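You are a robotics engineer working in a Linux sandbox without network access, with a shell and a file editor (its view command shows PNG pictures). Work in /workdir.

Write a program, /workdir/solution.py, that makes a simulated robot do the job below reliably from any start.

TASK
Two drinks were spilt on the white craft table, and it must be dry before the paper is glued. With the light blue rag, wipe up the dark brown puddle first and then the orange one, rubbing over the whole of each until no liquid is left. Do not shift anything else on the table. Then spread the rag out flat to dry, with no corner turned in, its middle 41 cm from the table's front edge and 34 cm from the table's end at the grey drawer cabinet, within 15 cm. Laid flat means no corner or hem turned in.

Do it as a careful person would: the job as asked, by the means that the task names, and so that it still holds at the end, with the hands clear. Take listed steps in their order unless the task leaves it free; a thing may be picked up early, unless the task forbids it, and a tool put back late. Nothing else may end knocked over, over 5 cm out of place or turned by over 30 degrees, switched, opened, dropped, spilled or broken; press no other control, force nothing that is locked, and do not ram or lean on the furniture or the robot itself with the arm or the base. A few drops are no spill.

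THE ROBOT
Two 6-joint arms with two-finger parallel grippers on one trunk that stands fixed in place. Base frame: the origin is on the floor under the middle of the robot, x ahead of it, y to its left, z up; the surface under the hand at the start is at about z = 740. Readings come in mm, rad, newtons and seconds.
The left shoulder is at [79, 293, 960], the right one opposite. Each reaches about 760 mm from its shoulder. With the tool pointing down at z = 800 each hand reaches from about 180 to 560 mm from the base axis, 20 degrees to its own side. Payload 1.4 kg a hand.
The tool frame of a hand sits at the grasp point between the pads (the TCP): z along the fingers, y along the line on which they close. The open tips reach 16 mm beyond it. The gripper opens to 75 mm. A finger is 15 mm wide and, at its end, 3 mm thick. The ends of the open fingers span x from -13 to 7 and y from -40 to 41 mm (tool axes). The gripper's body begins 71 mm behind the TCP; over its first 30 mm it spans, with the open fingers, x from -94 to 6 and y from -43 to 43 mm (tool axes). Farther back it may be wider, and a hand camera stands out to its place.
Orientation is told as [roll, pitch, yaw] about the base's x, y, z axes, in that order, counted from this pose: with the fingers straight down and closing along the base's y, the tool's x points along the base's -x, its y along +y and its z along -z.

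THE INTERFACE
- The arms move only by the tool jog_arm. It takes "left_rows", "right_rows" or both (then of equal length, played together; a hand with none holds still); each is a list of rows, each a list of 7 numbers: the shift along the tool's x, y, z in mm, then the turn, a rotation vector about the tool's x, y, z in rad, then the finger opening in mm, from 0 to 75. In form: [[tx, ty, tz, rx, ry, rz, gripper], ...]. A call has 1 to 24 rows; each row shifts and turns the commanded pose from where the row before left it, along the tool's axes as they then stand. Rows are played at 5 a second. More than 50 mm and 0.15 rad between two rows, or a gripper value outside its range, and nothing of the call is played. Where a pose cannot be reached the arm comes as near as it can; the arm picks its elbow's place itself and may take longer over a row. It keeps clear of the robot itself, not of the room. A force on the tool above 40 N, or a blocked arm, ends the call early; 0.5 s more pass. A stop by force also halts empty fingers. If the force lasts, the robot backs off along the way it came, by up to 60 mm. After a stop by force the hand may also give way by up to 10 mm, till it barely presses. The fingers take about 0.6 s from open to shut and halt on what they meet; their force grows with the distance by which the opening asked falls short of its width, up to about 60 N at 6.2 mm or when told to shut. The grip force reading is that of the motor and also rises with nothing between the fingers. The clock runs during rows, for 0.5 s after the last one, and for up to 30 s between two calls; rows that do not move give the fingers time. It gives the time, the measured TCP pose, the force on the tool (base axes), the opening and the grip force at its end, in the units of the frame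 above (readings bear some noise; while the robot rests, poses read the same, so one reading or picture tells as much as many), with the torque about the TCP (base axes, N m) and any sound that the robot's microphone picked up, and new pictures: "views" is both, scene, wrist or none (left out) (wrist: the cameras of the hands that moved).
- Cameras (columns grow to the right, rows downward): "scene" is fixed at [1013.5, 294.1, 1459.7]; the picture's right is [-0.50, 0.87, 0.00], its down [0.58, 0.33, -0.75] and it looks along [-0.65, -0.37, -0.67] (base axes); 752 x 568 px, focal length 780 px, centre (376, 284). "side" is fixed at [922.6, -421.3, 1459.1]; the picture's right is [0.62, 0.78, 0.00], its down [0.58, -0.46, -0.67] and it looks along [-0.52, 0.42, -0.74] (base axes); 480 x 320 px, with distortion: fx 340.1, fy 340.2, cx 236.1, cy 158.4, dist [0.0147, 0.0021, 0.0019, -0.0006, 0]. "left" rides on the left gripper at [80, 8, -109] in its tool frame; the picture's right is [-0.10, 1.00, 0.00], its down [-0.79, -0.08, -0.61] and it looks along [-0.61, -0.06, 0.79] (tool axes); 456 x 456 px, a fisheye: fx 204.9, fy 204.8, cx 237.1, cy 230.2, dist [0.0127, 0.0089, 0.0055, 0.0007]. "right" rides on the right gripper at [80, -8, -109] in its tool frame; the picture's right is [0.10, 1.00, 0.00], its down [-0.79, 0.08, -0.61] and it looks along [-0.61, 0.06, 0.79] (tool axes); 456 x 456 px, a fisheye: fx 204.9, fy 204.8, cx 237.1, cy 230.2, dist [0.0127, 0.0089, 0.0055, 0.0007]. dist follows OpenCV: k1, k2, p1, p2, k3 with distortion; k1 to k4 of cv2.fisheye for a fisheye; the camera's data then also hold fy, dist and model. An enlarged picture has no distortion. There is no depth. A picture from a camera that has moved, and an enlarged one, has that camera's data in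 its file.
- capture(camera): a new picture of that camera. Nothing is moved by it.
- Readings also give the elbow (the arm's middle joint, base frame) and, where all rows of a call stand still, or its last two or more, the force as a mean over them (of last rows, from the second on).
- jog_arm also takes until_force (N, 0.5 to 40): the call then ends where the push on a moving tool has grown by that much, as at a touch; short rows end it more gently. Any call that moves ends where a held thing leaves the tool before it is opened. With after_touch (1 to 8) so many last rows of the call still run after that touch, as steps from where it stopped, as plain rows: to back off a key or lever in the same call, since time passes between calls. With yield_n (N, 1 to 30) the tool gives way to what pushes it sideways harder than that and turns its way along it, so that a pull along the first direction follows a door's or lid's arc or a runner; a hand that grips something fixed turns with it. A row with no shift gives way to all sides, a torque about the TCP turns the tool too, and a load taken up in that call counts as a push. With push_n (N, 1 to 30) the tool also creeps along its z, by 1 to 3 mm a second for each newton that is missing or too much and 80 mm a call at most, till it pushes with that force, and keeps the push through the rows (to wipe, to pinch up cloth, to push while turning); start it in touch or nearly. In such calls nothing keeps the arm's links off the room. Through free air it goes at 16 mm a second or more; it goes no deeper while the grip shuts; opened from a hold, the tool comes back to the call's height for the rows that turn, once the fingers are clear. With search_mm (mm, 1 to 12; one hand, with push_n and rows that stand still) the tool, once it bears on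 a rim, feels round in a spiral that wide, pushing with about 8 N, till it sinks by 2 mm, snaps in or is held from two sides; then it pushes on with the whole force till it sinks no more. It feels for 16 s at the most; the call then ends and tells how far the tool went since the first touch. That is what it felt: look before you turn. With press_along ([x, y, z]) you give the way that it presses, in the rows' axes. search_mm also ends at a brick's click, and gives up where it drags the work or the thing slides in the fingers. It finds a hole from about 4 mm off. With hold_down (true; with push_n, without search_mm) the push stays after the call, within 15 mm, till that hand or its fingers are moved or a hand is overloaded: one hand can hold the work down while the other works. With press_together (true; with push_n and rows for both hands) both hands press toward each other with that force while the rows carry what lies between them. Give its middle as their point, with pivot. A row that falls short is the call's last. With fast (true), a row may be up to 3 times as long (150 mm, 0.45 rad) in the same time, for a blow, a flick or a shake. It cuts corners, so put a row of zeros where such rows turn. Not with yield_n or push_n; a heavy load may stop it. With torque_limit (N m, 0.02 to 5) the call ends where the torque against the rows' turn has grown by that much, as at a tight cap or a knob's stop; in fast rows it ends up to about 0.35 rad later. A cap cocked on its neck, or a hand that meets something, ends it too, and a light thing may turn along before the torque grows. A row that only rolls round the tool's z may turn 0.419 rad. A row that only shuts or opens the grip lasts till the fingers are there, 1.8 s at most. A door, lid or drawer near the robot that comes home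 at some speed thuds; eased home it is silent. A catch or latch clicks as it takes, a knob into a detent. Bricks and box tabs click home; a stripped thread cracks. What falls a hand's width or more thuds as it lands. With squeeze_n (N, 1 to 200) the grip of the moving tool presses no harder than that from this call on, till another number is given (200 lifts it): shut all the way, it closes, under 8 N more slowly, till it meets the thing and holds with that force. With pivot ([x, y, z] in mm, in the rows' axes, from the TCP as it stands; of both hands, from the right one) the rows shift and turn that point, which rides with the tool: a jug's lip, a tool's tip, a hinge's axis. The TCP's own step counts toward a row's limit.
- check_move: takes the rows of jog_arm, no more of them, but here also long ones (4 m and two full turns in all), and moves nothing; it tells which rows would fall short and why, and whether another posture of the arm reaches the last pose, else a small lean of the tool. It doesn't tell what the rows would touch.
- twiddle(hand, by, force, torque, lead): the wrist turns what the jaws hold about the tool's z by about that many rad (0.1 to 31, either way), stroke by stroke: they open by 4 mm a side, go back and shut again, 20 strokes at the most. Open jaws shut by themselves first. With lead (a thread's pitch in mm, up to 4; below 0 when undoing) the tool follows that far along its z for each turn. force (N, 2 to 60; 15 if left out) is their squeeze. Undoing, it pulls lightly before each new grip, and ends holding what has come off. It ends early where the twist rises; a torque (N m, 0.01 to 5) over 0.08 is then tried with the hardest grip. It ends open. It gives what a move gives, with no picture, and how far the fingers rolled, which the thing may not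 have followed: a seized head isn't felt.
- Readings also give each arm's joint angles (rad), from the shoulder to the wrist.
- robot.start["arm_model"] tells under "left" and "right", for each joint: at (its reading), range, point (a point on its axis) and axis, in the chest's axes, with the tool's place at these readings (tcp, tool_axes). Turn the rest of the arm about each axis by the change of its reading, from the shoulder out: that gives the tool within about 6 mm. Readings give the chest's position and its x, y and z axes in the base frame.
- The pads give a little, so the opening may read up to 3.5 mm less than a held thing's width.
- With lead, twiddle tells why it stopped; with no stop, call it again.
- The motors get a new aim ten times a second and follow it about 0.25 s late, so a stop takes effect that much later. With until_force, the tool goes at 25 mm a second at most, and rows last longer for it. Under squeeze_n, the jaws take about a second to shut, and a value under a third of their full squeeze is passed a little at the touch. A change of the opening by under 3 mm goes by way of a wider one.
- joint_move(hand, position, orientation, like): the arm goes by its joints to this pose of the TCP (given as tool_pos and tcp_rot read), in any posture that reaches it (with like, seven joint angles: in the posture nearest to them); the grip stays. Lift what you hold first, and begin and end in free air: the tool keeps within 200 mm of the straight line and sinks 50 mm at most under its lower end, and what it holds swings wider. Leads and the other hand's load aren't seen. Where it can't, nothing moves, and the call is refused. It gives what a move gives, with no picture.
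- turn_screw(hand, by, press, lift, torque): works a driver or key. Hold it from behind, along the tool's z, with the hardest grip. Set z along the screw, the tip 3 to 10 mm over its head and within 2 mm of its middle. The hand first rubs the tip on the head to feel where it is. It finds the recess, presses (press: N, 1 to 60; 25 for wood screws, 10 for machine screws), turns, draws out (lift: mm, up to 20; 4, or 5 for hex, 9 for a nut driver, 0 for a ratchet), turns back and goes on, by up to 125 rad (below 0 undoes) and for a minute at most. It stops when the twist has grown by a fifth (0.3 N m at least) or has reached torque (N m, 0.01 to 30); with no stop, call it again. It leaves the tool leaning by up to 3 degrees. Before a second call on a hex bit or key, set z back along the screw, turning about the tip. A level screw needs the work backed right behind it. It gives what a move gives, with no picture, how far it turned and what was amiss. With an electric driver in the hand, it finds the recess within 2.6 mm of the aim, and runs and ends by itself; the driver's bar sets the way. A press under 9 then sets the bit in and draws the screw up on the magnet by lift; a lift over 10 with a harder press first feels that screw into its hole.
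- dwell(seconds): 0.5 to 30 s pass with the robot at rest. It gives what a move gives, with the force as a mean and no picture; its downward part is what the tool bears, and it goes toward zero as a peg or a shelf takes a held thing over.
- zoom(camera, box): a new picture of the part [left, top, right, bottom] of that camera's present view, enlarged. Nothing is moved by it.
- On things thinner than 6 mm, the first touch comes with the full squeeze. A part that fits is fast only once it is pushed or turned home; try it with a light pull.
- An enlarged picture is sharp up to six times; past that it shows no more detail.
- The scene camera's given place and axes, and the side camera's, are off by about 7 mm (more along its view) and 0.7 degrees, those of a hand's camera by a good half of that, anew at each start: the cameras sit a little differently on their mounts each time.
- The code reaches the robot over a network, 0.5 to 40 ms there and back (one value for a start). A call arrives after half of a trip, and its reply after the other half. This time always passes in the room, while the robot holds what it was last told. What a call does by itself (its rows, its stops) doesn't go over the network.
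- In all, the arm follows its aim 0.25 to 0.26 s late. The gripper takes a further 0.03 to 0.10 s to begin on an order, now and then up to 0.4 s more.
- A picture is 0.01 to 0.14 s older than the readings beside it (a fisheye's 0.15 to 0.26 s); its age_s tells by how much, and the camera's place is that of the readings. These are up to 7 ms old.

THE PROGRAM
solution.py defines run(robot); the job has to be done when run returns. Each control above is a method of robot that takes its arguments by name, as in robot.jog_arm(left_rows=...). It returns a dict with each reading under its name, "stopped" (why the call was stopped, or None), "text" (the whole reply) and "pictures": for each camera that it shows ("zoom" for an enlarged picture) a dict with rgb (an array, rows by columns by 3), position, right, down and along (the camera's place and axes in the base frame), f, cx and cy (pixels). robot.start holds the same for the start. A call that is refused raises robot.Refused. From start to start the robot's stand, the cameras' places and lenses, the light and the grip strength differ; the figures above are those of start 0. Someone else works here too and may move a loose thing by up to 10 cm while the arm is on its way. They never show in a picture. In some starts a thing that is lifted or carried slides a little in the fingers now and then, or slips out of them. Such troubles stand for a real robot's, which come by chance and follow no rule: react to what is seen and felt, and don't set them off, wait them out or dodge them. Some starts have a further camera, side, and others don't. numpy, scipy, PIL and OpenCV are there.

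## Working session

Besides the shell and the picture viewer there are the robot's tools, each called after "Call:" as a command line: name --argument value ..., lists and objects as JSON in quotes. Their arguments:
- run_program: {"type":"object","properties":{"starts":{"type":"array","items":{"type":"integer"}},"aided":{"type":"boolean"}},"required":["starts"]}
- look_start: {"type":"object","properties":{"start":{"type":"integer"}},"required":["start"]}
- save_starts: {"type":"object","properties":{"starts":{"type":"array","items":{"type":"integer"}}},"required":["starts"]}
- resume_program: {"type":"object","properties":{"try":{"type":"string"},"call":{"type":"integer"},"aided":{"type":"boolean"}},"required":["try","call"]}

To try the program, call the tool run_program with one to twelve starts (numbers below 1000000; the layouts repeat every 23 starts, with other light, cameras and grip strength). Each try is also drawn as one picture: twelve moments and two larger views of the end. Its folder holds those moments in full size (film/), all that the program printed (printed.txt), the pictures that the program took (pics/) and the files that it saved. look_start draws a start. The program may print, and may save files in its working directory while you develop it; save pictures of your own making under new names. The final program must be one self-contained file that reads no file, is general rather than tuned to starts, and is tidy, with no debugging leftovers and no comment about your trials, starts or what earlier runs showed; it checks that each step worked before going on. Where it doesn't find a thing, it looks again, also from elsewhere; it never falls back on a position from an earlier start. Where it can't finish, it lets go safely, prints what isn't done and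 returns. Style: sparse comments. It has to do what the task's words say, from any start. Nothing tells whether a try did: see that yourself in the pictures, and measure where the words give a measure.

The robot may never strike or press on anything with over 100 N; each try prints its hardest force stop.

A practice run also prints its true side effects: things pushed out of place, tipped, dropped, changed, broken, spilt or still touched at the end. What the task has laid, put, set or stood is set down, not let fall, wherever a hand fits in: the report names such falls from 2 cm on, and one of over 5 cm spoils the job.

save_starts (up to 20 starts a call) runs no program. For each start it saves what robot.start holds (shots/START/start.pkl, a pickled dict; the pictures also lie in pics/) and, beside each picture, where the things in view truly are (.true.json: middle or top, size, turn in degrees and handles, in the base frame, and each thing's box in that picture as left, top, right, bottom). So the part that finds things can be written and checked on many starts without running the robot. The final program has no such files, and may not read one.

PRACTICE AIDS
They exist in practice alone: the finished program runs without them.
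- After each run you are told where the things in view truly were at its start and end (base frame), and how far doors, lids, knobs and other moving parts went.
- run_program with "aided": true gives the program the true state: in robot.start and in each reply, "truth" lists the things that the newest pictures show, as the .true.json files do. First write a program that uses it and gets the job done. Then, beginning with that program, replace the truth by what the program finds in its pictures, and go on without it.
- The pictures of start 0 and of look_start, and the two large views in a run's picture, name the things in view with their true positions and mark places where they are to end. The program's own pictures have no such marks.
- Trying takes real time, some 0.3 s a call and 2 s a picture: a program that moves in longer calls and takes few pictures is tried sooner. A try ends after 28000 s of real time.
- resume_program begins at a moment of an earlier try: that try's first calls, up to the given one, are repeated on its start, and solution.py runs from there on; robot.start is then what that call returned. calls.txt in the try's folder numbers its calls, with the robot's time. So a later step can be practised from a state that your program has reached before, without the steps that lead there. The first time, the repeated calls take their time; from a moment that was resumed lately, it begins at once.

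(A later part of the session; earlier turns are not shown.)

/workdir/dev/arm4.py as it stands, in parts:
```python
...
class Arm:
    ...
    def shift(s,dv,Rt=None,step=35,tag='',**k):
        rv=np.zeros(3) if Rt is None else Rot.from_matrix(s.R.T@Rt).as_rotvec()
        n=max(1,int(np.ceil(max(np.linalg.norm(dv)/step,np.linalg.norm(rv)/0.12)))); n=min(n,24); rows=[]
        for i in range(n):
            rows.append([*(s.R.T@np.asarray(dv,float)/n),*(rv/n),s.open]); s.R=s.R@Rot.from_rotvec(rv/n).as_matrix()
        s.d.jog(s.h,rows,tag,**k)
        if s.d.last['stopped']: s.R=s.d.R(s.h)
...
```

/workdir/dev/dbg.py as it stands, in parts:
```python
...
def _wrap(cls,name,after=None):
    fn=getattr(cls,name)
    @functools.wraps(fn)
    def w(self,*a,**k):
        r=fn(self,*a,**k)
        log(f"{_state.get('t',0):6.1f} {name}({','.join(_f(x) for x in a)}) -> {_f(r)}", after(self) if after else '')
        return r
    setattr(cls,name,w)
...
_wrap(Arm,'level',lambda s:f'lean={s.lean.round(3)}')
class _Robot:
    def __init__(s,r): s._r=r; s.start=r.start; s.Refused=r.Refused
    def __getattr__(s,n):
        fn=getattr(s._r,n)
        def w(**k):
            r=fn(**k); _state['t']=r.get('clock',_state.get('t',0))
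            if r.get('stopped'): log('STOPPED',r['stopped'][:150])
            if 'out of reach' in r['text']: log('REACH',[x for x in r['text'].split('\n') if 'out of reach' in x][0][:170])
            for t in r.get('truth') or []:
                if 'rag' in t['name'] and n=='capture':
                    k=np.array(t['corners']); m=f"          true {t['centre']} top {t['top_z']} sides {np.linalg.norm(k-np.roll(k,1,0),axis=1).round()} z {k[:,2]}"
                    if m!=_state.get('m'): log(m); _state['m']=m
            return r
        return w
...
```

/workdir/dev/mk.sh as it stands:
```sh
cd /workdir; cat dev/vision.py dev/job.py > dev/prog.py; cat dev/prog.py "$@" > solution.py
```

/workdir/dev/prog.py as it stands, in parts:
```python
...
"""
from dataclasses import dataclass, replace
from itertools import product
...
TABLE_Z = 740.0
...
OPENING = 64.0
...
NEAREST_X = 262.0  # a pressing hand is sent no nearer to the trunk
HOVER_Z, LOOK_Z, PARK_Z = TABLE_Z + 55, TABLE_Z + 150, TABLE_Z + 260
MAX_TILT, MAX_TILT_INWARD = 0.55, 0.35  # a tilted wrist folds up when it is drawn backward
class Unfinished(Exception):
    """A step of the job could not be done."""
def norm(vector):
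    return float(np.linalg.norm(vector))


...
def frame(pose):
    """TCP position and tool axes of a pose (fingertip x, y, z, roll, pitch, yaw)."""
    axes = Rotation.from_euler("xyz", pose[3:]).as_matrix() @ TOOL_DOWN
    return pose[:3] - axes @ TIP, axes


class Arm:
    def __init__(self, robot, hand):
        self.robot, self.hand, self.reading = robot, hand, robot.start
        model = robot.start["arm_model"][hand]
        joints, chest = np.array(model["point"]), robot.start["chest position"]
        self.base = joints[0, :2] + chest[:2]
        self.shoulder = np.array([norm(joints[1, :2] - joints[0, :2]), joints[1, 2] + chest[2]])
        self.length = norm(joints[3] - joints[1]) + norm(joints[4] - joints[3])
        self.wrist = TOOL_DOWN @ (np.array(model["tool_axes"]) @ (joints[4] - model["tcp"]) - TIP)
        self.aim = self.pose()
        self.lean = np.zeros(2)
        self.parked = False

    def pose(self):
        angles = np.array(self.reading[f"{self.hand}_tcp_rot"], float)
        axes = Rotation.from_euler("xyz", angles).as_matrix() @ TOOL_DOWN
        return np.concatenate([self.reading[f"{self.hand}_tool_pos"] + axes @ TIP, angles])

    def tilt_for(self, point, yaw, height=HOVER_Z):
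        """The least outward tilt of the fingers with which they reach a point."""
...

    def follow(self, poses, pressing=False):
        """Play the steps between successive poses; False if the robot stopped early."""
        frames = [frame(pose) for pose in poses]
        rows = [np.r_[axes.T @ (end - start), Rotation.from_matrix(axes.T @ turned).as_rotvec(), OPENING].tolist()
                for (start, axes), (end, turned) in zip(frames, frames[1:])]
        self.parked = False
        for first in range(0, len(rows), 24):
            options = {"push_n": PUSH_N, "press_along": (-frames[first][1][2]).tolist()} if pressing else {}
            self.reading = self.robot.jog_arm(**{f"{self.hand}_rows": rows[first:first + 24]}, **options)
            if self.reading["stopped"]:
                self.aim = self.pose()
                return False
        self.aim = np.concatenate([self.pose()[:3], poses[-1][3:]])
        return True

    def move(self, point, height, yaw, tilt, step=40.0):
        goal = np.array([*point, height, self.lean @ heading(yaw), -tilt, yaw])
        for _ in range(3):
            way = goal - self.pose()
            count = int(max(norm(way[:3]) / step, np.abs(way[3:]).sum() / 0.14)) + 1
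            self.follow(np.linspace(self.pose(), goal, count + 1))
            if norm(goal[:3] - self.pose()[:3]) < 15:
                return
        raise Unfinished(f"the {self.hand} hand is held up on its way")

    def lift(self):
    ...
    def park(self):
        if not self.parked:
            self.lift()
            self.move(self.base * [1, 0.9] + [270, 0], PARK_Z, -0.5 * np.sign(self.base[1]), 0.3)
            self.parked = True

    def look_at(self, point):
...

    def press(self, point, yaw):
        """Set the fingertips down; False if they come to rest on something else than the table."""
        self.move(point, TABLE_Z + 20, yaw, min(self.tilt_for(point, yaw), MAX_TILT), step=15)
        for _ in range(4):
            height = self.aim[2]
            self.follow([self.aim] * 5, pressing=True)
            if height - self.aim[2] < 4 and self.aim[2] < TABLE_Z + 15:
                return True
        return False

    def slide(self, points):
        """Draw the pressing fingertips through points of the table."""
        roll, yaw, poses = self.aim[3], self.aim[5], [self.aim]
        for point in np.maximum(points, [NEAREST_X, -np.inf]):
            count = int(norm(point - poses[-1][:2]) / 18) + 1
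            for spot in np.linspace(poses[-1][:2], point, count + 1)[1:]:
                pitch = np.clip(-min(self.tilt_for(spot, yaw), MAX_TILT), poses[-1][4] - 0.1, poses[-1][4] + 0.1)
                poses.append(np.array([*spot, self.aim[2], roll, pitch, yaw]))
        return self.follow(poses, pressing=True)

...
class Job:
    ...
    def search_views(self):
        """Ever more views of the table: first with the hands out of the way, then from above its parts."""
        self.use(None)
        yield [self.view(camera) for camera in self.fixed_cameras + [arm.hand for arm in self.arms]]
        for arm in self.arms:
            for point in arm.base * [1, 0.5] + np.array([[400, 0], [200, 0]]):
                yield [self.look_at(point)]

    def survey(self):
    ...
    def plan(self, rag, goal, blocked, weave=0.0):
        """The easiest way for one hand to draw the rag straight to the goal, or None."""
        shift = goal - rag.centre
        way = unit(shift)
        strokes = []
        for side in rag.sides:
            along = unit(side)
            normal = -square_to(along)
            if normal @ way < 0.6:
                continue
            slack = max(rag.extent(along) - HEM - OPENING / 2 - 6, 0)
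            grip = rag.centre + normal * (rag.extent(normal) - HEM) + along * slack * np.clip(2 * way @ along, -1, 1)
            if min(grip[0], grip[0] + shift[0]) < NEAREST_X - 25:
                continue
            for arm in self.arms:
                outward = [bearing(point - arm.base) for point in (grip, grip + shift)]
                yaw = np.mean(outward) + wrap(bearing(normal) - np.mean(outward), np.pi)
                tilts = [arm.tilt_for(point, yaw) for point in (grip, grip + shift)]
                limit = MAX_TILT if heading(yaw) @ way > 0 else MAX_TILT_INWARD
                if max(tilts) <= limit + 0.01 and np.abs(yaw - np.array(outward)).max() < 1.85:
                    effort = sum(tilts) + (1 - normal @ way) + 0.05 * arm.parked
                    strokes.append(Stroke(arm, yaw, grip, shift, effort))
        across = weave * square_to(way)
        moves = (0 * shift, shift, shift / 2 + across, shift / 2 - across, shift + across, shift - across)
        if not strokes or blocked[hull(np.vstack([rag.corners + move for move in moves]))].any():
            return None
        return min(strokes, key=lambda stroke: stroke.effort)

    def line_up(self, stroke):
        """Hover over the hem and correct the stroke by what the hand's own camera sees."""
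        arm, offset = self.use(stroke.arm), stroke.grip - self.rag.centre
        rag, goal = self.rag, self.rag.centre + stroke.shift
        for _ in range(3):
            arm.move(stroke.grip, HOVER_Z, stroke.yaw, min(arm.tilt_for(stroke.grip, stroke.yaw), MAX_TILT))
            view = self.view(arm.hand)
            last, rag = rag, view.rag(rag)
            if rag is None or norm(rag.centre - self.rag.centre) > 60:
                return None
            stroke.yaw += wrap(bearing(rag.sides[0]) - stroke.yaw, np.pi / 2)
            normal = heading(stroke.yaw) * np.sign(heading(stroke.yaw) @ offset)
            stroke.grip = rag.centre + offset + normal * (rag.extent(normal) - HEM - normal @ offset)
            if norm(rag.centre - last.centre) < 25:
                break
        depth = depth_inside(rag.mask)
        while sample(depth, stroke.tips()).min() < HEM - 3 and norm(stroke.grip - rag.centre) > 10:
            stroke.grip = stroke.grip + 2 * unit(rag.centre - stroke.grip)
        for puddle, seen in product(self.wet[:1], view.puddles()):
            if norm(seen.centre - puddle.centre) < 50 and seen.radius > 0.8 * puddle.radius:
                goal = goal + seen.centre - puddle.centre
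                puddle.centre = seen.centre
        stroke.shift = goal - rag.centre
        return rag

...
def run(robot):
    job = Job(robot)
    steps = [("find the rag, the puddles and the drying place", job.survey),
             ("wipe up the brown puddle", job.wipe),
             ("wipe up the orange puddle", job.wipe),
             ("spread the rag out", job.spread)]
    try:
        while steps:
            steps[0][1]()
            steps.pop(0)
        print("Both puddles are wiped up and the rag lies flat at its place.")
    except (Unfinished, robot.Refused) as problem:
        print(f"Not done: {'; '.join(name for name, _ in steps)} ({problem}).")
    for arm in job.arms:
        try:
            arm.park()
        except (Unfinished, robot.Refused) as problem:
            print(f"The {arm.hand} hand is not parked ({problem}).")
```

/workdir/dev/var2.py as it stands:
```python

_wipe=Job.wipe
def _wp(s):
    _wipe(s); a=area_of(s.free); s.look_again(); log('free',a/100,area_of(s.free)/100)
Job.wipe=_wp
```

Call:
run_program --starts '[31008,31005,31003,6,9,0,106,107,108,109,110,111]' --aided true

```text
start 31008: the program ran to its end; ended at 282 s after 227 calls; force stops 0; side effects: none; picture: runs/020_start31008/film.png
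truly, at the start (base frame, mm): blue rag middle [489.0, 266.0, 743.0]; left of the table top [535.0, 20.0, 740.0], turned -90.0 degrees
truly, at the end (base frame, mm): blue rag middle [534.0, 44.0, 743.0]; left of the table top [535.0, 20.0, 740.0], turned -90.0 degrees; decoupage glue lid middle [483.0, -502.0, 832.0], turned -110.0 degrees; decoupage glue jar middle [483.0, -502.0, 788.0], turned -110.0 degrees; long gingham paper middle [639.0, -382.0, 745.0]; pine shelf block middle [662.0, 275.0, 749.0], turned -94.0 degrees
Both puddles are wiped up and the rag lies flat at its place.

start 31005: the program ran to its end; ended at 227 s after 183 calls; force stops 0; side effects: none; picture: runs/020_start31005/film.png
truly, at the start (base frame, mm): blue rag middle [489.0, 266.0, 743.0]; left of the table top [535.0, 20.0, 740.0], turned -90.0 degrees; pine shelf block middle [662.0, 275.0, 749.0], turned -94.0 degrees; decoupage glue lid middle [483.0, -502.0, 832.0], turned -110.0 degrees
truly, at the end (base frame, mm): blue rag middle [548.0, 21.0, 743.0]; left of the table top [535.0, 20.0, 740.0], turned -90.0 degrees; decoupage glue lid middle [483.0, -502.0, 832.0], turned -110.0 degrees; decoupage glue jar middle [483.0, -502.0, 788.0], turned -110.0 degrees; long gingham paper middle [639.0, -382.0, 745.0]; pine shelf block middle [662.0, 275.0, 749.0], turned -94.0 degrees
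truly, parts that move: brayer roller turns from 0 (shut) to 360 (open) degrees: -0.3 at the start, -0.3 to -0.3 on the way, -0.3 at the end
Both puddles are wiped up and the rag lies flat at its place.

start 31003: the program ran to its end; ended at 208 s after 171 calls; force stops 0; side effects: none; picture: runs/020_start31003/film.png
truly, at the start (base frame, mm): blue rag middle [489.0, 216.0, 743.0]; left of the table top [535.0, -30.0, 740.0], turned -90.0 degrees; pine shelf block middle [662.0, 225.0, 749.0], turned -94.0 degrees; decoupage glue lid middle [483.0, -552.0, 832.0], turned -110.0 degrees; long gingham paper middle [639.0, -432.0, 745.0]; decoupage glue jar middle [483.0, -552.0, 788.0], turned -110.0 degrees
truly, at the end (base frame, mm): blue rag middle [544.0, -46.0, 743.0]; left of the table top [535.0, -30.0, 740.0], turned -90.0 degrees; decoupage glue lid middle [483.0, -552.0, 832.0], turned -110.0 degrees; decoupage glue jar middle [483.0, -552.0, 788.0], turned -110.0 degrees; pine shelf block middle [662.0, 225.0, 749.0], turned -94.0 degrees; long gingham paper middle [639.0, -432.0, 745.0]
truly, parts that move: brayer roller turns from 0 (shut) to 360 (open) degrees: -0.3 at the start, -0.3 to -0.3 on the way, -0.3 at the end
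Both puddles are wiped up and the rag lies flat at its place.

start 6: the program ran to its end; ended at 126 s after 98 calls; force stops 0; side effects: none; picture: runs/020_start6/film.png
truly, at the start (base frame, mm): blue rag middle [539.0, 216.0, 743.0]; left of the table top [585.0, -30.0, 740.0], turned -90.0 degrees
truly, at the end (base frame, mm): blue rag middle [298.0, 178.0, 743.0]; left of the table top [585.0, -30.0, 740.0], turned -90.0 degrees; decoupage glue lid middle [533.0, -552.0, 832.0], turned -110.0 degrees; decoupage glue jar middle [533.0, -552.0, 788.0], turned -110.0 degrees
Not done: wipe up the orange puddle; spread the rag out (the right hand is held up on its way).

start 9: the program ran to its end; ended at 209 s after 161 calls; force stops 0; side effects: none; picture: runs/020_start9/film.png
truly, at the start (base frame, mm): blue rag middle [539.0, 216.0, 743.0]; left of the table top [585.0, -30.0, 740.0], turned -90.0 degrees
truly, at the end (base frame, mm): blue rag middle [554.0, -61.0, 743.0]; left of the table top [585.0, -30.0, 740.0], turned -90.0 degrees; decoupage glue lid middle [533.0, -552.0, 832.0], turned -110.0 degrees; decoupage glue jar middle [533.0, -552.0, 788.0], turned -110.0 degrees
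truly, parts that move: brayer roller turns from 0 (shut) to 360 (open) degrees: -0.3 at the start, -0.3 to -0.3 on the way, -0.3 at the end
Both puddles are wiped up and the rag lies flat at its place.

start 0: the program ran to its end; ended at 193 s after 158 calls; force stops 0; side effects: none; picture: runs/020_start0/film.png
truly, at the start (base frame, mm): blue rag middle [539.0, 216.0, 743.0]; left of the table top [585.0, -30.0, 740.0], turned -90.0 degrees; pine shelf block middle [712.0, 225.0, 749.0], turned -94.0 degrees
truly, at the end (base frame, mm): blue rag middle [560.0, -48.0, 743.0]; left of the table top [585.0, -30.0, 740.0], turned -90.0 degrees; decoupage glue lid middle [533.0, -552.0, 832.0], turned -110.0 degrees; decoupage glue jar middle [533.0, -552.0, 788.0], turned -110.0 degrees
truly, parts that move: brayer roller turns from 0 (shut) to 360 (open) degrees: -0.3 at the start, -0.3 to -0.3 on the way, -0.3 at the end
Both puddles are wiped up and the rag lies flat at its place.

start 106: the program ran to its end; ended at 204 s after 167 calls; force stops 0; side effects: none; picture: runs/020_start106/film.png
truly, at the start (base frame, mm): blue rag middle [489.0, 216.0, 743.0]; left of the table top [535.0, -30.0, 740.0], turned -90.0 degrees
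truly, at the end (base frame, mm): blue rag middle [522.0, -51.0, 743.0]; left of the table top [535.0, -30.0, 740.0], turned -90.0 degrees; decoupage glue lid middle [483.0, -552.0, 832.0], turned -110.0 degrees; decoupage glue jar middle [483.0, -552.0, 788.0], turned -110.0 degrees; pine shelf block middle [662.0, 225.0, 749.0], turned -94.0 degrees; long gingham paper middle [639.0, -432.0, 745.0]
truly, parts that move: brayer roller turns from 0 (shut) to 360 (open) degrees: -0.3 at the start, -0.3 to -0.3 on the way, -0.3 at the end
Both puddles are wiped up and the rag lies flat at its place.

start 107: the program ran to its end; ended at 201 s after 163 calls; force stops 0; side effects: none; picture: runs/020_start107/film.png
truly, at the start (base frame, mm): blue rag middle [489.0, 216.0, 743.0]; left of the table top [535.0, -30.0, 740.0], turned -90.0 degrees; pine shelf block middle [662.0, 225.0, 749.0], turned -94.0 degrees; decoupage glue lid middle [483.0, -552.0, 832.0], turned -110.0 degrees; decoupage glue jar middle [483.0, -552.0, 788.0], turned -110.0 degrees; long gingham paper middle [639.0, -432.0, 745.0]
truly, at the end (base frame, mm): blue rag middle [548.0, -42.0, 743.0]; left of the table top [535.0, -30.0, 740.0], turned -90.0 degrees; decoupage glue lid middle [483.0, -552.0, 832.0], turned -110.0 degrees; decoupage glue jar middle [483.0, -552.0, 788.0], turned -110.0 degrees; pine shelf block middle [662.0, 225.0, 749.0], turned -94.0 degrees; long gingham paper middle [639.0, -432.0, 745.0]
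truly, parts that move: brayer roller turns from 0 (shut) to 360 (open) degrees: -0.3 at the start, -0.3 to -0.3 on the way, -0.3 at the end
Both puddles are wiped up and the rag lies flat at its place.

start 108: the program ran to its end; ended at 192 s after 163 calls; force stops 0; side effects: none; picture: runs/020_start108/film.png
truly, at the start (base frame, mm): blue rag middle [489.0, 216.0, 743.0]; left of the table top [535.0, -30.0, 740.0], turned -90.0 degrees; pine shelf block middle [662.0, 225.0, 749.0], turned -94.0 degrees
truly, at the end (base frame, mm): blue rag middle [566.0, -49.0, 743.0]; left of the table top [535.0, -30.0, 740.0], turned -90.0 degrees; decoupage glue lid middle [483.0, -552.0, 832.0], turned -110.0 degrees; decoupage glue jar middle [483.0, -552.0, 788.0], turned -110.0 degrees; pine shelf block middle [662.0, 225.0, 749.0], turned -94.0 degrees; long gingham paper middle [639.0, -431.0, 745.0]
truly, parts that move: brayer roller turns from 0 (shut) to 360 (open) degrees: -0.3 at the start, -0.3 to -0.3 on the way, -0.3 at the end
Both puddles are wiped up and the rag lies flat at its place.

start 109: the program ran to its end; ended at 185 s after 151 calls; force stops 0; side effects: none; picture: runs/020_start109/film.png
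truly, at the start (base frame, mm): blue rag middle [489.0, 216.0, 743.0]; left of the table top [535.0, -30.0, 740.0], turned -90.0 degrees; pine shelf block middle [662.0, 225.0, 749.0], turned -94.0 degrees
truly, at the end (base frame, mm): blue rag middle [571.0, -51.0, 743.0]; left of the table top [535.0, -30.0, 740.0], turned -90.0 degrees; decoupage glue lid middle [483.0, -552.0, 832.0], turned -110.0 degrees; decoupage glue jar middle [483.0, -552.0, 788.0], turned -110.0 degrees; pine shelf block middle [662.0, 225.0, 749.0], turned -94.0 degrees; long gingham paper middle [639.0, -432.0, 745.0]
truly, parts that move: brayer roller turns from 0 (shut) to 360 (open) degrees: -0.3 at the start, -0.3 to -0.3 on the way, -0.3 at the end
Both puddles are wiped up and the rag lies flat at its place.

start 110: the program ran to its end; ended at 236 s after 181 calls; force stops 0; side effects: none; picture: runs/020_start110/film.png
truly, at the start (base frame, mm): blue rag middle [489.0, 216.0, 743.0]; left of the table top [535.0, -30.0, 740.0], turned -90.0 degrees; decoupage glue lid middle [483.0, -552.0, 832.0], turned -110.0 degrees; decoupage glue jar middle [483.0, -552.0, 788.0], turned -110.0 degrees; long gingham paper middle [639.0, -432.0, 745.0]
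truly, at the end (base frame, mm): blue rag middle [553.0, -46.0, 743.0]; left of the table top [535.0, -30.0, 740.0], turned -90.0 degrees; decoupage glue lid middle [483.0, -552.0, 832.0], turned -110.0 degrees; decoupage glue jar middle [483.0, -552.0, 788.0], turned -110.0 degrees; pine shelf block middle [662.0, 225.0, 749.0], turned -94.0 degrees; long gingham paper middle [639.0, -432.0, 745.0]
truly, parts that move: brayer roller turns from 0 (shut) to 360 (open) degrees: -0.3 at the start, -0.3 to -0.3 on the way, -0.3 at the end
Both puddles are wiped up and the rag lies flat at its place.

start 111: the program ran to its end; ended at 209 s after 160 calls; force stops 0; side effects: none; picture: runs/020_start111/film.png
truly, at the start (base frame, mm): blue rag middle [489.0, 216.0, 743.0]; left of the table top [535.0, -30.0, 740.0], turned -90.0 degrees; pine shelf block middle [662.0, 225.0, 749.0], turned -94.0 degrees
truly, at the end (base frame, mm): blue rag middle [543.0, -46.0, 743.0]; left of the table top [535.0, -30.0, 740.0], turned -90.0 degrees; decoupage glue lid middle [483.0, -552.0, 832.0], turned -110.0 degrees; decoupage glue jar middle [483.0, -552.0, 788.0], turned -110.0 degrees; pine shelf block middle [662.0, 225.0, 749.0], turned -94.0 degrees
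truly, parts that move: brayer roller turns from 0 (shut) to 360 (open) degrees: -0.3 at the start, -0.3 to -0.3 on the way, -0.3 at the end
Both puddles are wiped up and the rag lies flat at its place.
```

```bash
cd /workdir; grep -v -E '   true|level' runs/020_start6/log.txt | cut -c1-220 | tail -22; tail -14 runs/020_start6/calls.txt; echo; grep -h -E 'STOPPED|REACH' runs/020*/log.txt | cut -c1-170;  grep -v -E '   true|level|slide' runs/020_start31008/log.txt | cut -c1-150 | tail -42
```

```text
  45.3 draw([356, -4],0) -> True Rag c=[325.  13.] s=[158. 162.] a=25 A=252 b=3.40 cr=40 
  52.6 take_hold(left yaw=-1.07 grip=[305.  65.] shift=[-30. 140.] e=0.02) -> True 
  55.1 slide([[272, 217]]) -> True pose=[289. 199. 742.] [-0.02 -0.1  -1.05]
  56.7 draw([291, 150]) -> True Rag c=[292. 150.] s=[157. 151.] a=26 A=239 b=1.62 cr=3816 
  56.7 draw_beside(brown) -> Pass end=[363.  -5.] w=44 e=-1.00 
  68.0 take_hold(right yaw=1.97 grip=[327. 105.] shift=[  59. -160.] e=0.05) -> True 
  77.8 slide([[381, 69],[303, 27],[389, 46]]) -> True pose=[393. -61. 743.] [-0.02  0.    1.98]
  79.3 draw([363, -5],44) -> True Rag c=[340. -18.] s=[151. 151.] a=-37 A=224 b=2.90 cr=3212 
  92.2 take_hold(left yaw=-0.62 grip=[297.  20.] shift=[-54. 170.] e=0.20) -> True 
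  95.2 slide([[239, 201]]) -> True pose=[284. 181. 743.] [-0.04 -0.1  -0.62]
  96.7 draw([275, 145]) -> True Rag c=[296. 136.] s=[154. 150.] a=43 A=220 b=2.40 cr=3260 
 105.1 take_hold(left yaw=-0.81 grip=[270. 187.] shift=[-3. 38.] e=0.24) -> True 
 106.4 slide([[266, 237]]) -> True pose=[276. 225. 742.] [-0.04 -0.06 -0.83]
 108.0 draw([294, 174]) -> True Rag c=[290. 172.] s=[155. 150.] a=39 A=228 b=1.94 cr=3296 
 108.0 draw_beside(brown) -> Pass end=[356.   9.] w=44 e=-0.94 
 110.5 leftover(brown) -> None 
 116.0 find_rag([view,view,view]) -> None Rag c=[286. 175.] s=[152. 148.] a=36 A=227 b=1.83 cr=0 W
 116.0 look_again() -> None 
free 5896.8 6130.56
REACH right hand out of reach, approached as far as the arm can: row 15 (row 15: the arm would meet the other arm; short by 17.0 mm and 0.07 rad)
REACH right hand out of reach, approached as far as the arm can: row 1 (row 1: the arm would meet the other arm; short by 20.0 mm and 0.087 rad)
REACH right hand out of reach, approached as far as the arm can: row 1 (row 1: the arm would meet the other arm; short by 20.0 mm and 0.087 rad)
85 110.5 s capture
86 110.8 s capture
87 111.3 s zoom
88 113.5 s jog_arm
89 113.6 s capture
90 113.8 s capture
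91 114.0 s capture
92 116.0 s jog_arm
93 116.0 s capture
94 118.1 s jog_arm
95 121.7 s jog_arm
96 122.4 s jog_arm
97 123.1 s jog_arm
98 126.5 s jog_arm

REACH left hand out of reach, approached as far as the arm can: row 8 (row 8: the arm would meet the robot's body; short by 4.0 mm and 0.0 rad)
REACH right hand out of reach, approached as far as the arm can: row 7 (row 7: the arm would meet the robot's body; short by 13.0 mm and 0.0 rad)
REACH right hand out of reach, approached as far as the arm can: row 4 (row 4: the arm would meet the robot's body; short by 7.0 mm and 0.0 rad)
REACH right hand out of reach, approached as far as the arm can: row 1 (row 1: the arm would meet the robot's body; short by 5.0 mm and 0.0 rad)
REACH left hand out of reach, approached as far as the arm can: row 5 (row 5: the arm can't take that pose from this posture; short by 12.0 mm and 0.0 rad)
REACH left hand out of reach, approached as far as the arm can: row 3 (row 3: the arm can't take that pose from this posture; short by 9.0 mm and 0.0 rad)
REACH right hand out of reach, approached as far as the arm can: row 15 (row 15: the arm would meet the other arm; short by 17.0 mm and 0.07 rad)
REACH right hand out of reach, approached as far as the arm can: row 1 (row 1: the arm would meet the other arm; short by 20.0 mm and 0.087 rad)
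REACH right hand out of reach, approached as far as the arm can: row 1 (row 1: the arm would meet the other arm; short by 20.0 mm and 0.087 rad)
 104.7 take_hold(left yaw=0.74 grip=[361. 118.] shift=[114. 111.] e=0.00) -> True 
 108.9 draw([433, 187]) -> True Rag c=[431. 194.] s=[160. 169.] a=44 A=268 b=2.51 cr=1124 
 108.9 draw_beside(brown) -> Pass end=[316.  81.] w=22 e=-0.57 
 114.1 leftover(brown) -> None 
 119.9 find_rag([view,view,view]) -> None Rag c=[442. 183.] s=[159. 162.] a=-44 A=260 b=2.36 cr=32 W
 119.9 look_again() -> None 
free 6154.72 6547.04
 128.9 take_hold(left yaw=0.82 grip=[401. 122.] shift=[   1. -114.] e=0.20) -> True 
 132.4 draw([428, 66]) -> True Rag c=[437.  63.] s=[159. 170.] a=44 A=272 b=2.03 cr=3972 
 132.4 draw_beside(orange) -> Pass end=[371. -81.] w=44 e=-0.86 
 145.2 take_hold(right yaw=0.73 grip=[403.  34.] shift=[ -80. -160.] e=0.12) -> True 
 149.6 draw([371, -81],0) -> True Rag c=[370. -72.] s=[150. 158.] a=37 A=233 b=1.67 cr=4280 
 158.2 take_hold(right yaw=2.27 grip=[321. -33.] shift=[-80.  86.] e=0.02) -> True 
REACH right hand out of reach, approached as far as the arm can: row 7 (row 7: the arm would meet the robot's body; short by 13.0 mm and 0.0 rad)
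 161.8 draw([277, 16]) -> True Rag c=[308.   6.] s=[161. 155.] a=45 A=241 b=2.01 cr=480 W
 167.5 take_hold(right yaw=2.35 grip=[283.  55.] shift=[-24.  70.] e=0.11) -> True 
REACH right hand out of reach, approached as far as the arm can: row 4 (row 4: the arm would meet the robot's body; short by 7.0 mm and 0.0 rad)
REACH right hand out of reach, approached as far as the arm can: row 1 (row 1: the arm would meet the robot's body; short by 5.0 mm and 0.0 rad)
 169.7 draw([287, 74]) -> True Rag c=[300.  51.] s=[164. 155.] a=44 A=244 b=1.80 cr=1736 
 169.7 draw_beside(orange) -> Pass end=[348. -75.] w=44 e=-0.90 
 181.0 take_hold(right yaw=-0.80 grip=[352. -12.] shift=[  25. -114.] e=0.08) -> True 
 191.0 draw([348, -75],44) -> True Rag c=[389. -75.] s=[155. 150.] a=16 A=234 b=1.81 cr=376 
 198.1 take_hold(right yaw=-1.30 grip=[ 396. -133.] shift=[   3. -148.] e=0.03) -> True 
 202.1 draw([392, -225]) -> True Rag c=[ 396. -224.] s=[155. 141.] a=6 A=217 b=2.22 cr=0 W
 202.1 draw_beside(orange) -> Pass end=[351. -81.] w=44 e=-1.01 
 207.7 leftover(orange) -> None 
 213.1 find_rag([view,view,view]) -> None Rag c=[ 403. -209.] s=[155. 145.] a=6 A=223 b=2.40 cr=0 W
 213.1 look_again() -> None 
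free 6205.28 6596.16
 226.0 take_hold(right yaw=1.70 grip=[ 398. -151.] shift=[ 90. 166.] e=0.51) -> True 
 230.6 draw([480, -40]) -> True Rag c=[477. -25.] s=[168. 161.] a=9 A=259 b=2.08 cr=612 
 251.1 find_rag([view]) -> None Rag c=[475. -57.] s=[160. 157.] a=6 A=251 b=1.62 cr=0 W
 251.1 take_hold(left yaw=0.20 grip=[544. -33.] shift=[ 61. 116.] e=1.20) -> False 
 251.1 draw([557, 51]) -> False Rag c=[475. -57.] s=[160. 157.] a=6 A=251 b=1.62 cr=0 W
REACH left hand out of reach, approached as far as the arm can: row 5 (row 5: the arm can't take that pose from this posture; short by 12.0 mm and 0.0
REACH left hand out of reach, approached as far as the arm can: row 3 (row 3: the arm can't take that pose from this posture; short by 9.0 mm and 0.0 
 267.1 find_rag([view]) -> None Rag c=[493. -67.] s=[166. 164.] a=9 A=274 b=1.62 cr=0 W
 267.1 take_hold(left yaw=0.18 grip=[554. -40.] shift=[ 52. 109.] e=1.39) -> False 
 267.1 draw([547, 41]) -> False Rag c=[493. -67.] s=[166. 164.] a=9 A=274 b=1.62 cr=0 W
 273.5 take_hold(left yaw=-1.44 grip=[502.  -8.] shift=[ 48. 105.] e=0.86) -> True 
 277.2 draw([537, 31]) -> True Rag c=[546.  17.] s=[170. 161.] a=9 A=292 b=1.74 cr=3784 
 281.3 is_flat() -> True Rag c=[546.  48.] s=[153. 151.] a=12 A=223 b=1.62 cr=0 W
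```

View /workdir/runs/020_start6/film.png

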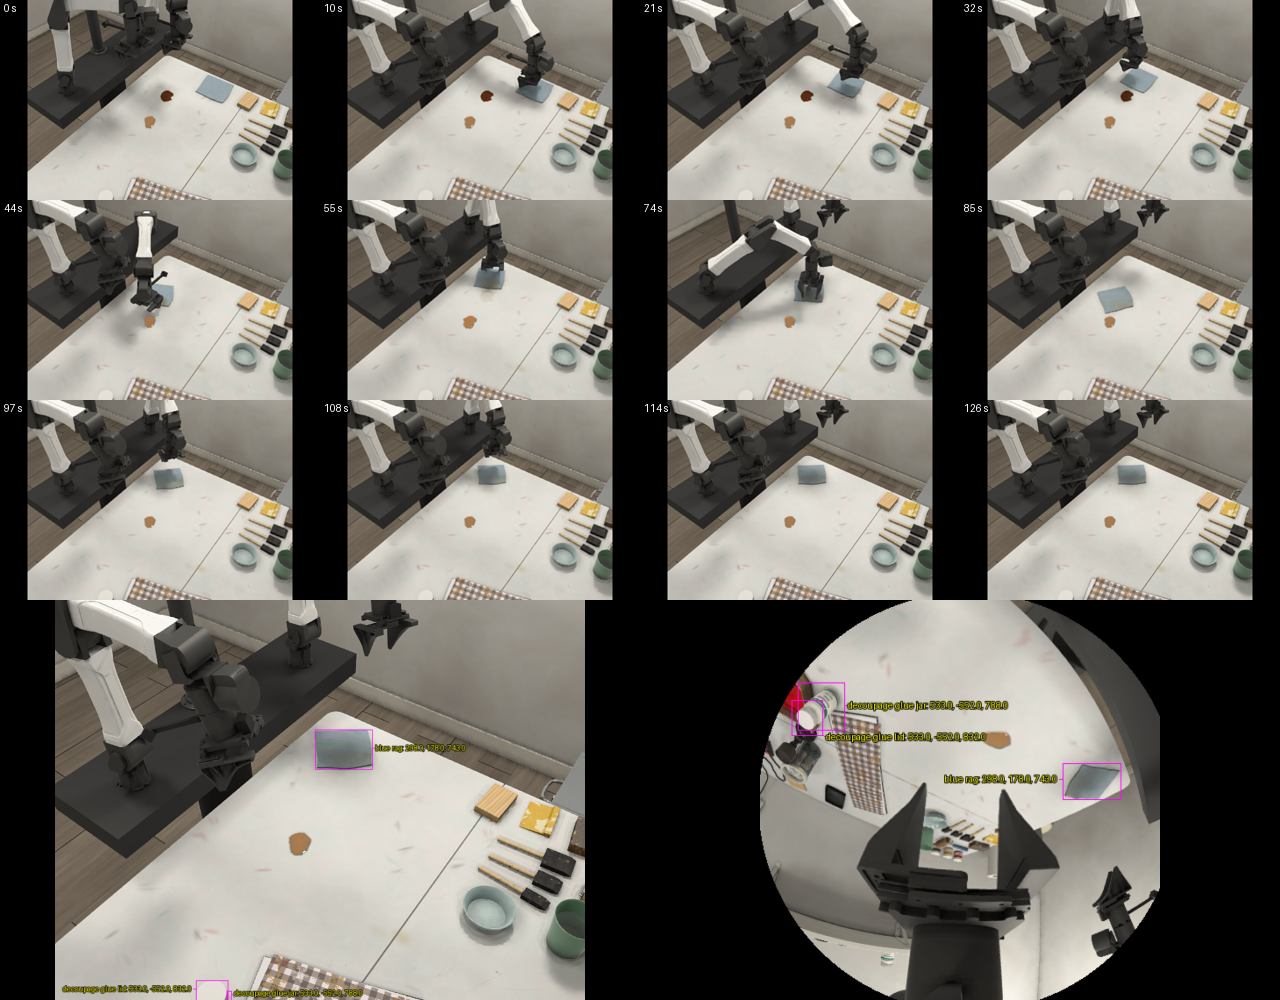

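```bash
cd /workdir && grep -A1 'take_hold(left' runs/020_start31008/log.txt | grep slide | sed -E 's/slide\(.*\) ->//' | cut -c1-100; sed -n '/^ 230.6/,$p' runs/020_start31008/log.txt | grep true | cut -c1-120; awk '$2>230 && $2<252' runs/020_start31008/calls.txt | tr '\n' ';'; echo; grep -h ' slide' runs/01[5-8]*/log.txt runs/020*/log.txt | sed -E 's/.*pose=\[([^]]*)\].*/\1/' | awk '{print int($3)}' | sort -n | uniq -c | tr '\n' ';'; echo; grep -H 'take_hold.*False' runs/01[5-8]*/log.txt runs/020*/log.txt | cut -c1-130
```

```text
  15.3  True pose=[401. 267. 741.] [-0.   -0.06  0.05]
  31.7  True pose=[271.  58. 745.] [-0.01 -0.04  0.08]
  45.3  True pose=[390. 332. 744.] [ 0.04  0.   -1.56]
  64.1  True pose=[314.  41. 742.] [ 0.06  0.09 -1.45]
  78.9  True pose=[398. 259. 742.] [ 0.01 -0.01 -0.8 ]
  96.0  True pose=[272.  26. 746.] [-0.06 -0.02  0.84]
 107.4  True pose=[477. 231. 741.] [-0.02  0.03  0.74]
 130.9  True pose=[404.  -5. 746.] [-0.03  0.    0.81]
 275.7  True pose=[561.  91. 749.] [ 0.05 -0.43 -1.47]
          true [482.0, -49.0, 743.0] top 745.0 sides [147. 146. 147. 142.] z [744. 743. 743. 745.]
          true [482.0, -48.0, 743.0] top 746.0 sides [147. 143. 147. 143.] z [744. 743. 743. 744.]
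          true [534.0, 44.0, 743.0] top 745.0 sides [147. 146. 141. 144.] z [744. 743. 743. 744.]
183 230.6 s jog_arm;184 230.6 s capture;185 232.4 s jog_arm;186 234.9 s jog_arm;187 237.5 s jog_arm;188 237.5 s capture;189 238.7 s jog_arm;190 238.7 s capture;191 240.4 s jog_arm;192 241.7 s jog_arm;193 243.0 s jog_arm;194 244.3 s jog_arm;195 245.7 s jog_arm;196 247.2 s jog_arm;197 247.2 s capture;198 248.9 s jog_arm;199 251.1 s jog_arm;200 251.1 s capture;
      1 739;      2 740;     11 741;     49 742;    127 743;     91 744;     62 745;     64 746;     28 747;      8 748;      9 749;      6 750;      7 751;      2 752;      1 753;      3 754;      1 756;      5 757;
runs/015_start10/log.txt: 104.2 take_hold(right yaw=1.64 grip=[350.  -5.] shift=[   9. -162.] e=0.05,orange) -> False 
runs/016_start100/log.txt:  26.2 take_hold(left yaw=0.13 grip=[448. 201.] shift=[-200.  -27.] e=0.00) -> False 
runs/016_start103/log.txt:  27.7 take_hold(left yaw=0.04 grip=[443. 190.] shift=[-166. -167.] e=0.27) -> False 
runs/016_start104/log.txt:  27.5 take_hold(left yaw=0.05 grip=[433. 212.] shift=[-186.  -38.] e=0.01) -> False 
runs/016_start20/log.txt:  24.2 take_hold(left yaw=0.03 grip=[433. 209.] shift=[-188.  -37.] e=0.01) -> False 
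runs/016_start22/log.txt:  29.2 take_hold(left yaw=0.07 grip=[448. 201.] shift=[-187.  -14.] e=0.00) -> False 
runs/020_start106/log.txt:  27.7 take_hold(left yaw=0.07 grip=[473. 215.] shift=[-165.  -45.] e=0.03) -> False 
runs/020_start107/log.txt:  26.9 take_hold(left yaw=0.06 grip=[436. 210.] shift=[-177.  -39.] e=0.01) -> False 
runs/020_start110/log.txt:  26.8 take_hold(left yaw=0.03 grip=[443. 220.] shift=[-181.  -47.] e=0.03) -> False 
runs/020_start111/log.txt:  23.6 take_hold(left yaw=0.03 grip=[436. 206.] shift=[-178.  -38.] e=0.02) -> False 
runs/020_start31003/log.txt:  27.7 take_hold(left yaw=0.07 grip=[447. 177.] shift=[-173. -162.] e=0.22) -> False 
runs/020_start31005/log.txt:  24.7 take_hold(left yaw=0.07 grip=[432. 231.] shift=[-156. -168.] e=0.27) -> False 
runs/020_start31008/log.txt: 251.1 take_hold(left yaw=0.20 grip=[544. -33.] shift=[ 61. 116.] e=1.20) -> False 
runs/020_start31008/log.txt: 267.1 take_hold(left yaw=0.18 grip=[554. -40.] shift=[ 52. 109.] e=1.39) -> False 
runs/020_start9/log.txt:  26.0 take_hold(left yaw=0.07 grip=[476. 210.] shift=[-178.  -45.] e=0.02) -> False 
```

```bash
cd /workdir && cat > dev/chk.py <<'EOF'

def run(robot):
    import re
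    arms=[Arm(robot,h) for h in ('left','right')]
    for py in (0.9,1.1):
      for a in arms: a.move(a.base*[1,py]+[270,0],PARK_Z,-0.5*np.sign(a.base[1]),0.3)
      for c in ('scene','left','right'): robot.capture(camera=c)
      arm=arms[1]
      for yaw in (-0.8,0,0.8,1.57,2.3,2.7):
        out=[]
        for x in (250,320,400):
            ys=list(range(20,230,10))
            poses=[arm.pose(),np.array([x,-50,795,0,0,yaw])]+[np.array([x,y,795,0,-min(arm.tilt_for(np.array([x,y]),yaw),.55),yaw]) for y in ys]
            fr=[frame(p) for p in poses]
            rows=[[*(a.T@(e-s)).tolist(),*Rotation.from_matrix(a.T@t).as_rotvec().tolist(),OPENING] for (s,a),(e,t) in zip(fr,fr[1:])]
            t=robot.check_move(right_rows=rows)['text']
            m=re.search(r'\(row (\d+): ([^;]*)',t)
            out.append((x,ys[int(m[1])-2] if int(m[1])>1 else 'first',m[2][-14:]) if m else (x,'all'))
        print(py,yaw,out)
EOF
sh dev/mk.sh dev/chk.py
```

```text
(no output)
```

Call:
run_program --starts '[6]' --aided true

```text
start 6: the program ran to its end; ended at 7 s after 46 calls; force stops 0; side effects: none; picture: runs/021_start6/film.png
truly, at the start (base frame, mm): blue rag middle [539.0, 216.0, 743.0]; left of the table top [585.0, -30.0, 740.0], turned -90.0 degrees
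truly, at the end (base frame, mm): blue rag middle [539.0, 216.0, 743.0]; left of the table top [585.0, -30.0, 740.0], turned -90.0 degrees; decoupage glue lid middle [533.0, -552.0, 832.0], turned -110.0 degrees; decoupage glue jar middle [533.0, -552.0, 788.0], turned -110.0 degrees
0.9 -0.8 [(250, 190, ' the other arm'), (320, 150, ' the other arm'), (400, 90, ' the shoulder)')]
0.9 0 [(250, 150, ' the other arm'), (320, 160, ' the other arm'), (400, 190, 'm this posture')]
0.9 0.8 [(250, 130, ' the other arm'), (320, 160, ' the other arm'), (400, 'all')]
0.9 1.57 [(250, 130, ' the other arm'), (320, 170, ' the other arm'), (400, 220, 'm is stretched')]
0.9 2.3 [(250, 20, "e robot's body"), (320, 120, ' the other arm'), (400, 130, ' the shoulder)')]
0.9 2.7 [(250, 50, "e robot's body"), (320, 140, ' the other arm'), (400, 90, ' the shoulder)')]
1.1 -0.8 [(250, 190, ' the shoulder)'), (320, 150, ' the shoulder)'), (400, 90, ' the shoulder)')]
1.1 0 [(250, 210, "e robot's body"), (320, 220, 'm this posture'), (400, 180, 'm this posture')]
1.1 0.8 [(250, 'all'), (320, 'all'), (400, 'all')]
1.1 1.57 [(250, 'all'), (320, 'all'), (400, 220, 'm is stretched')]
1.1 2.3 [(250, 'all'), (320, 200, 'm this posture'), (400, 120, 'm this posture')]
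1.1 2.7 [(250, 200, ' the shoulder)'), (320, 150, ' the shoulder)'), (400, 90, ' the shoulder)')]
```

```bash
cd /workdir && ls runs/021_start6/pics/*.png | tr '\n' ' '; python3 - <<'EOF'
import glob,cv2,numpy as np
fs=[f for f in sorted(glob.glob('runs/021_start6/pics/*.png')) if '000_' not in f]
ims=[cv2.imread(f) for f in fs]; ims=[cv2.resize(i,(int(i.shape[1]*400/i.shape[0]),400)) for i in ims]
cv2.imwrite('pics/m.png',np.vstack([np.hstack(ims[:3]),np.hstack(ims[3:])]))
EOF
```

```text
runs/021_start6/pics/000_left.png runs/021_start6/pics/000_right.png runs/021_start6/pics/000_scene.png runs/021_start6/pics/000_side.png runs/021_start6/pics/003_scene.png runs/021_start6/pics/004_left.png runs/021_start6/pics/005_right.png runs/021_start6/pics/026_scene.png runs/021_start6/pics/027_left.png runs/021_start6/pics/028_right.png 
```

View /workdir/pics/m.png

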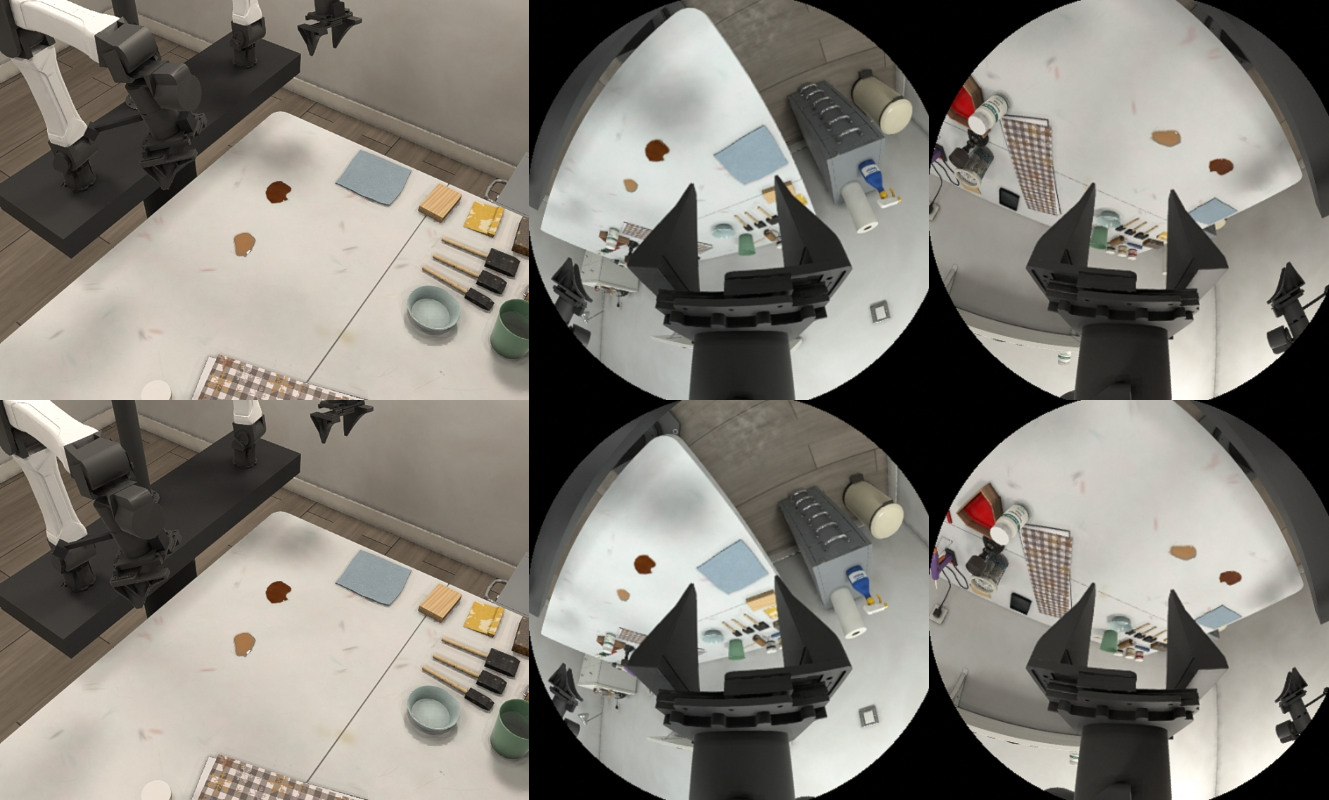

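```bash
cd /workdir && python3 - <<'EOF'
p='dev/job.py'; s=open(p).read()
def rep(a,b,n=1):
    global s
    assert s.count(a)==n,(a,s.count(a))
    s=s.replace(a,b)
rep('''        self.lean = np.zeros(2)
''','''        self.lean = np.zeros(2)
        self.missed = []
''')
rep('''    def follow(self, poses''','''    def may_go(self, point):
        across = -np.sign(self.base[1]) * point[1]
        return point[0] > NEAREST_X - 25 and across < 130 and all(norm(point - spot) > 40 for spot in self.missed)

    def follow(self, poses''')
rep('''            if min(grip[0], grip[0] + shift[0]) < NEAREST_X - 25:
                continue
            for arm in self.arms:
''','''            for arm in self.arms:
                if not (arm.may_go(grip) and arm.may_go(grip + shift)):
                    continue
''')
rep('''            if norm(goal[:3] - self.pose()[:3]) < 15:
                return
        raise Unfinished(f"the {self.hand} hand is held up on its way")
''','''            if norm(goal[:3] - self.pose()[:3]) < 15:
                return True
        return False
''')
rep('''            self.move(self.base * [1, 0.9] + [270, 0], PARK_Z, -0.5 * np.sign(self.base[1]), 0.3)
            self.parked = True
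''','''            self.parked = self.move(self.base * [1, 1.1] + [270, 0], PARK_Z, -0.5 * np.sign(self.base[1]), 0.3)
''')
a=s.index("    def press(self"); b=s.index("    def slide(self")
s=s[:a]+'''    def hover(self, point, yaw):
        arrived = self.move(point, HOVER_Z, yaw, min(self.tilt_for(point, yaw), MAX_TILT))
        if not arrived:
            self.missed.append(point)
        return arrived

    def press(self, point, yaw):
        """Set the fingertips down; False if they come to rest on something else than the table."""
        if self.move(point, TABLE_Z + 20, yaw, min(self.tilt_for(point, yaw), MAX_TILT), step=15):
            for _ in range(4):
                height = self.aim[2]
                self.follow([self.aim] * 5, pressing=True)
                if height - self.aim[2] < 4 and self.aim[2] < TABLE_Z + 15:
                    break
            if self.aim[2] < TABLE_Z + 25:
                return True
        self.missed.append(point)
        return False

'''+s[b:]
rep('''            arm.move(stroke.grip, HOVER_Z, stroke.yaw, min(arm.tilt_for(stroke.grip, stroke.yaw), MAX_TILT))
''','''            if not arm.hover(stroke.grip, stroke.yaw):
                return None
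''')
rep('''        try:
            arm.park()
        except (Unfinished, robot.Refused) as problem:
            print(f"The {arm.hand} hand is not parked ({problem}).")''','''        with suppress(robot.Refused):
            arm.park()
        if not arm.parked:
            print(f"Not done: move the {arm.hand} hand out of the way.")''')
open(p,'w').write(s)
p='dev/vision.py'; s=open(p).read()
rep("from dataclasses import","from contextlib import suppress\nfrom dataclasses import")
open(p,'w').write(s)
p='dev/dbg.py'; s=open(p).read()
rep("class _Robot:","_wrap(Arm,'press',lambda s:f'z={s.aim[2]:.0f} missed={len(s.missed)}')\nclass _Robot:")
open(p,'w').write(s)
EOF
sh dev/mk.sh dev/dbg.py dev/var2.py dev/var.py; awk 'length>120' dev/prog.py; time python3 dev/t4.py 12 0,1,2,3,6,9,100,104
```

```text
96 fail 0 strokes [10. 13. 14. 18.] dist [32.5 58.5 97. ] cpu [ 1.9 11.8]
(0, [585.0, -30.0], [0.0, -0.0], 'ok', 17, 97, 11.8, 'l[358, 172] l[368, 27] l[355, 172] lw[368, 26] l[321, 164] l[336, -34] r[293, -101] r[353, 0] r[400, -145] r[319, -45] rw[407, -161] r[300, -230] r[360, -295] r[443, -297] r[480, -10] r[540, -160] r[510, -100]', array([510., -92.]))
real	2m31.509s
user	4m38.437s
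sys	0m1.065s
```

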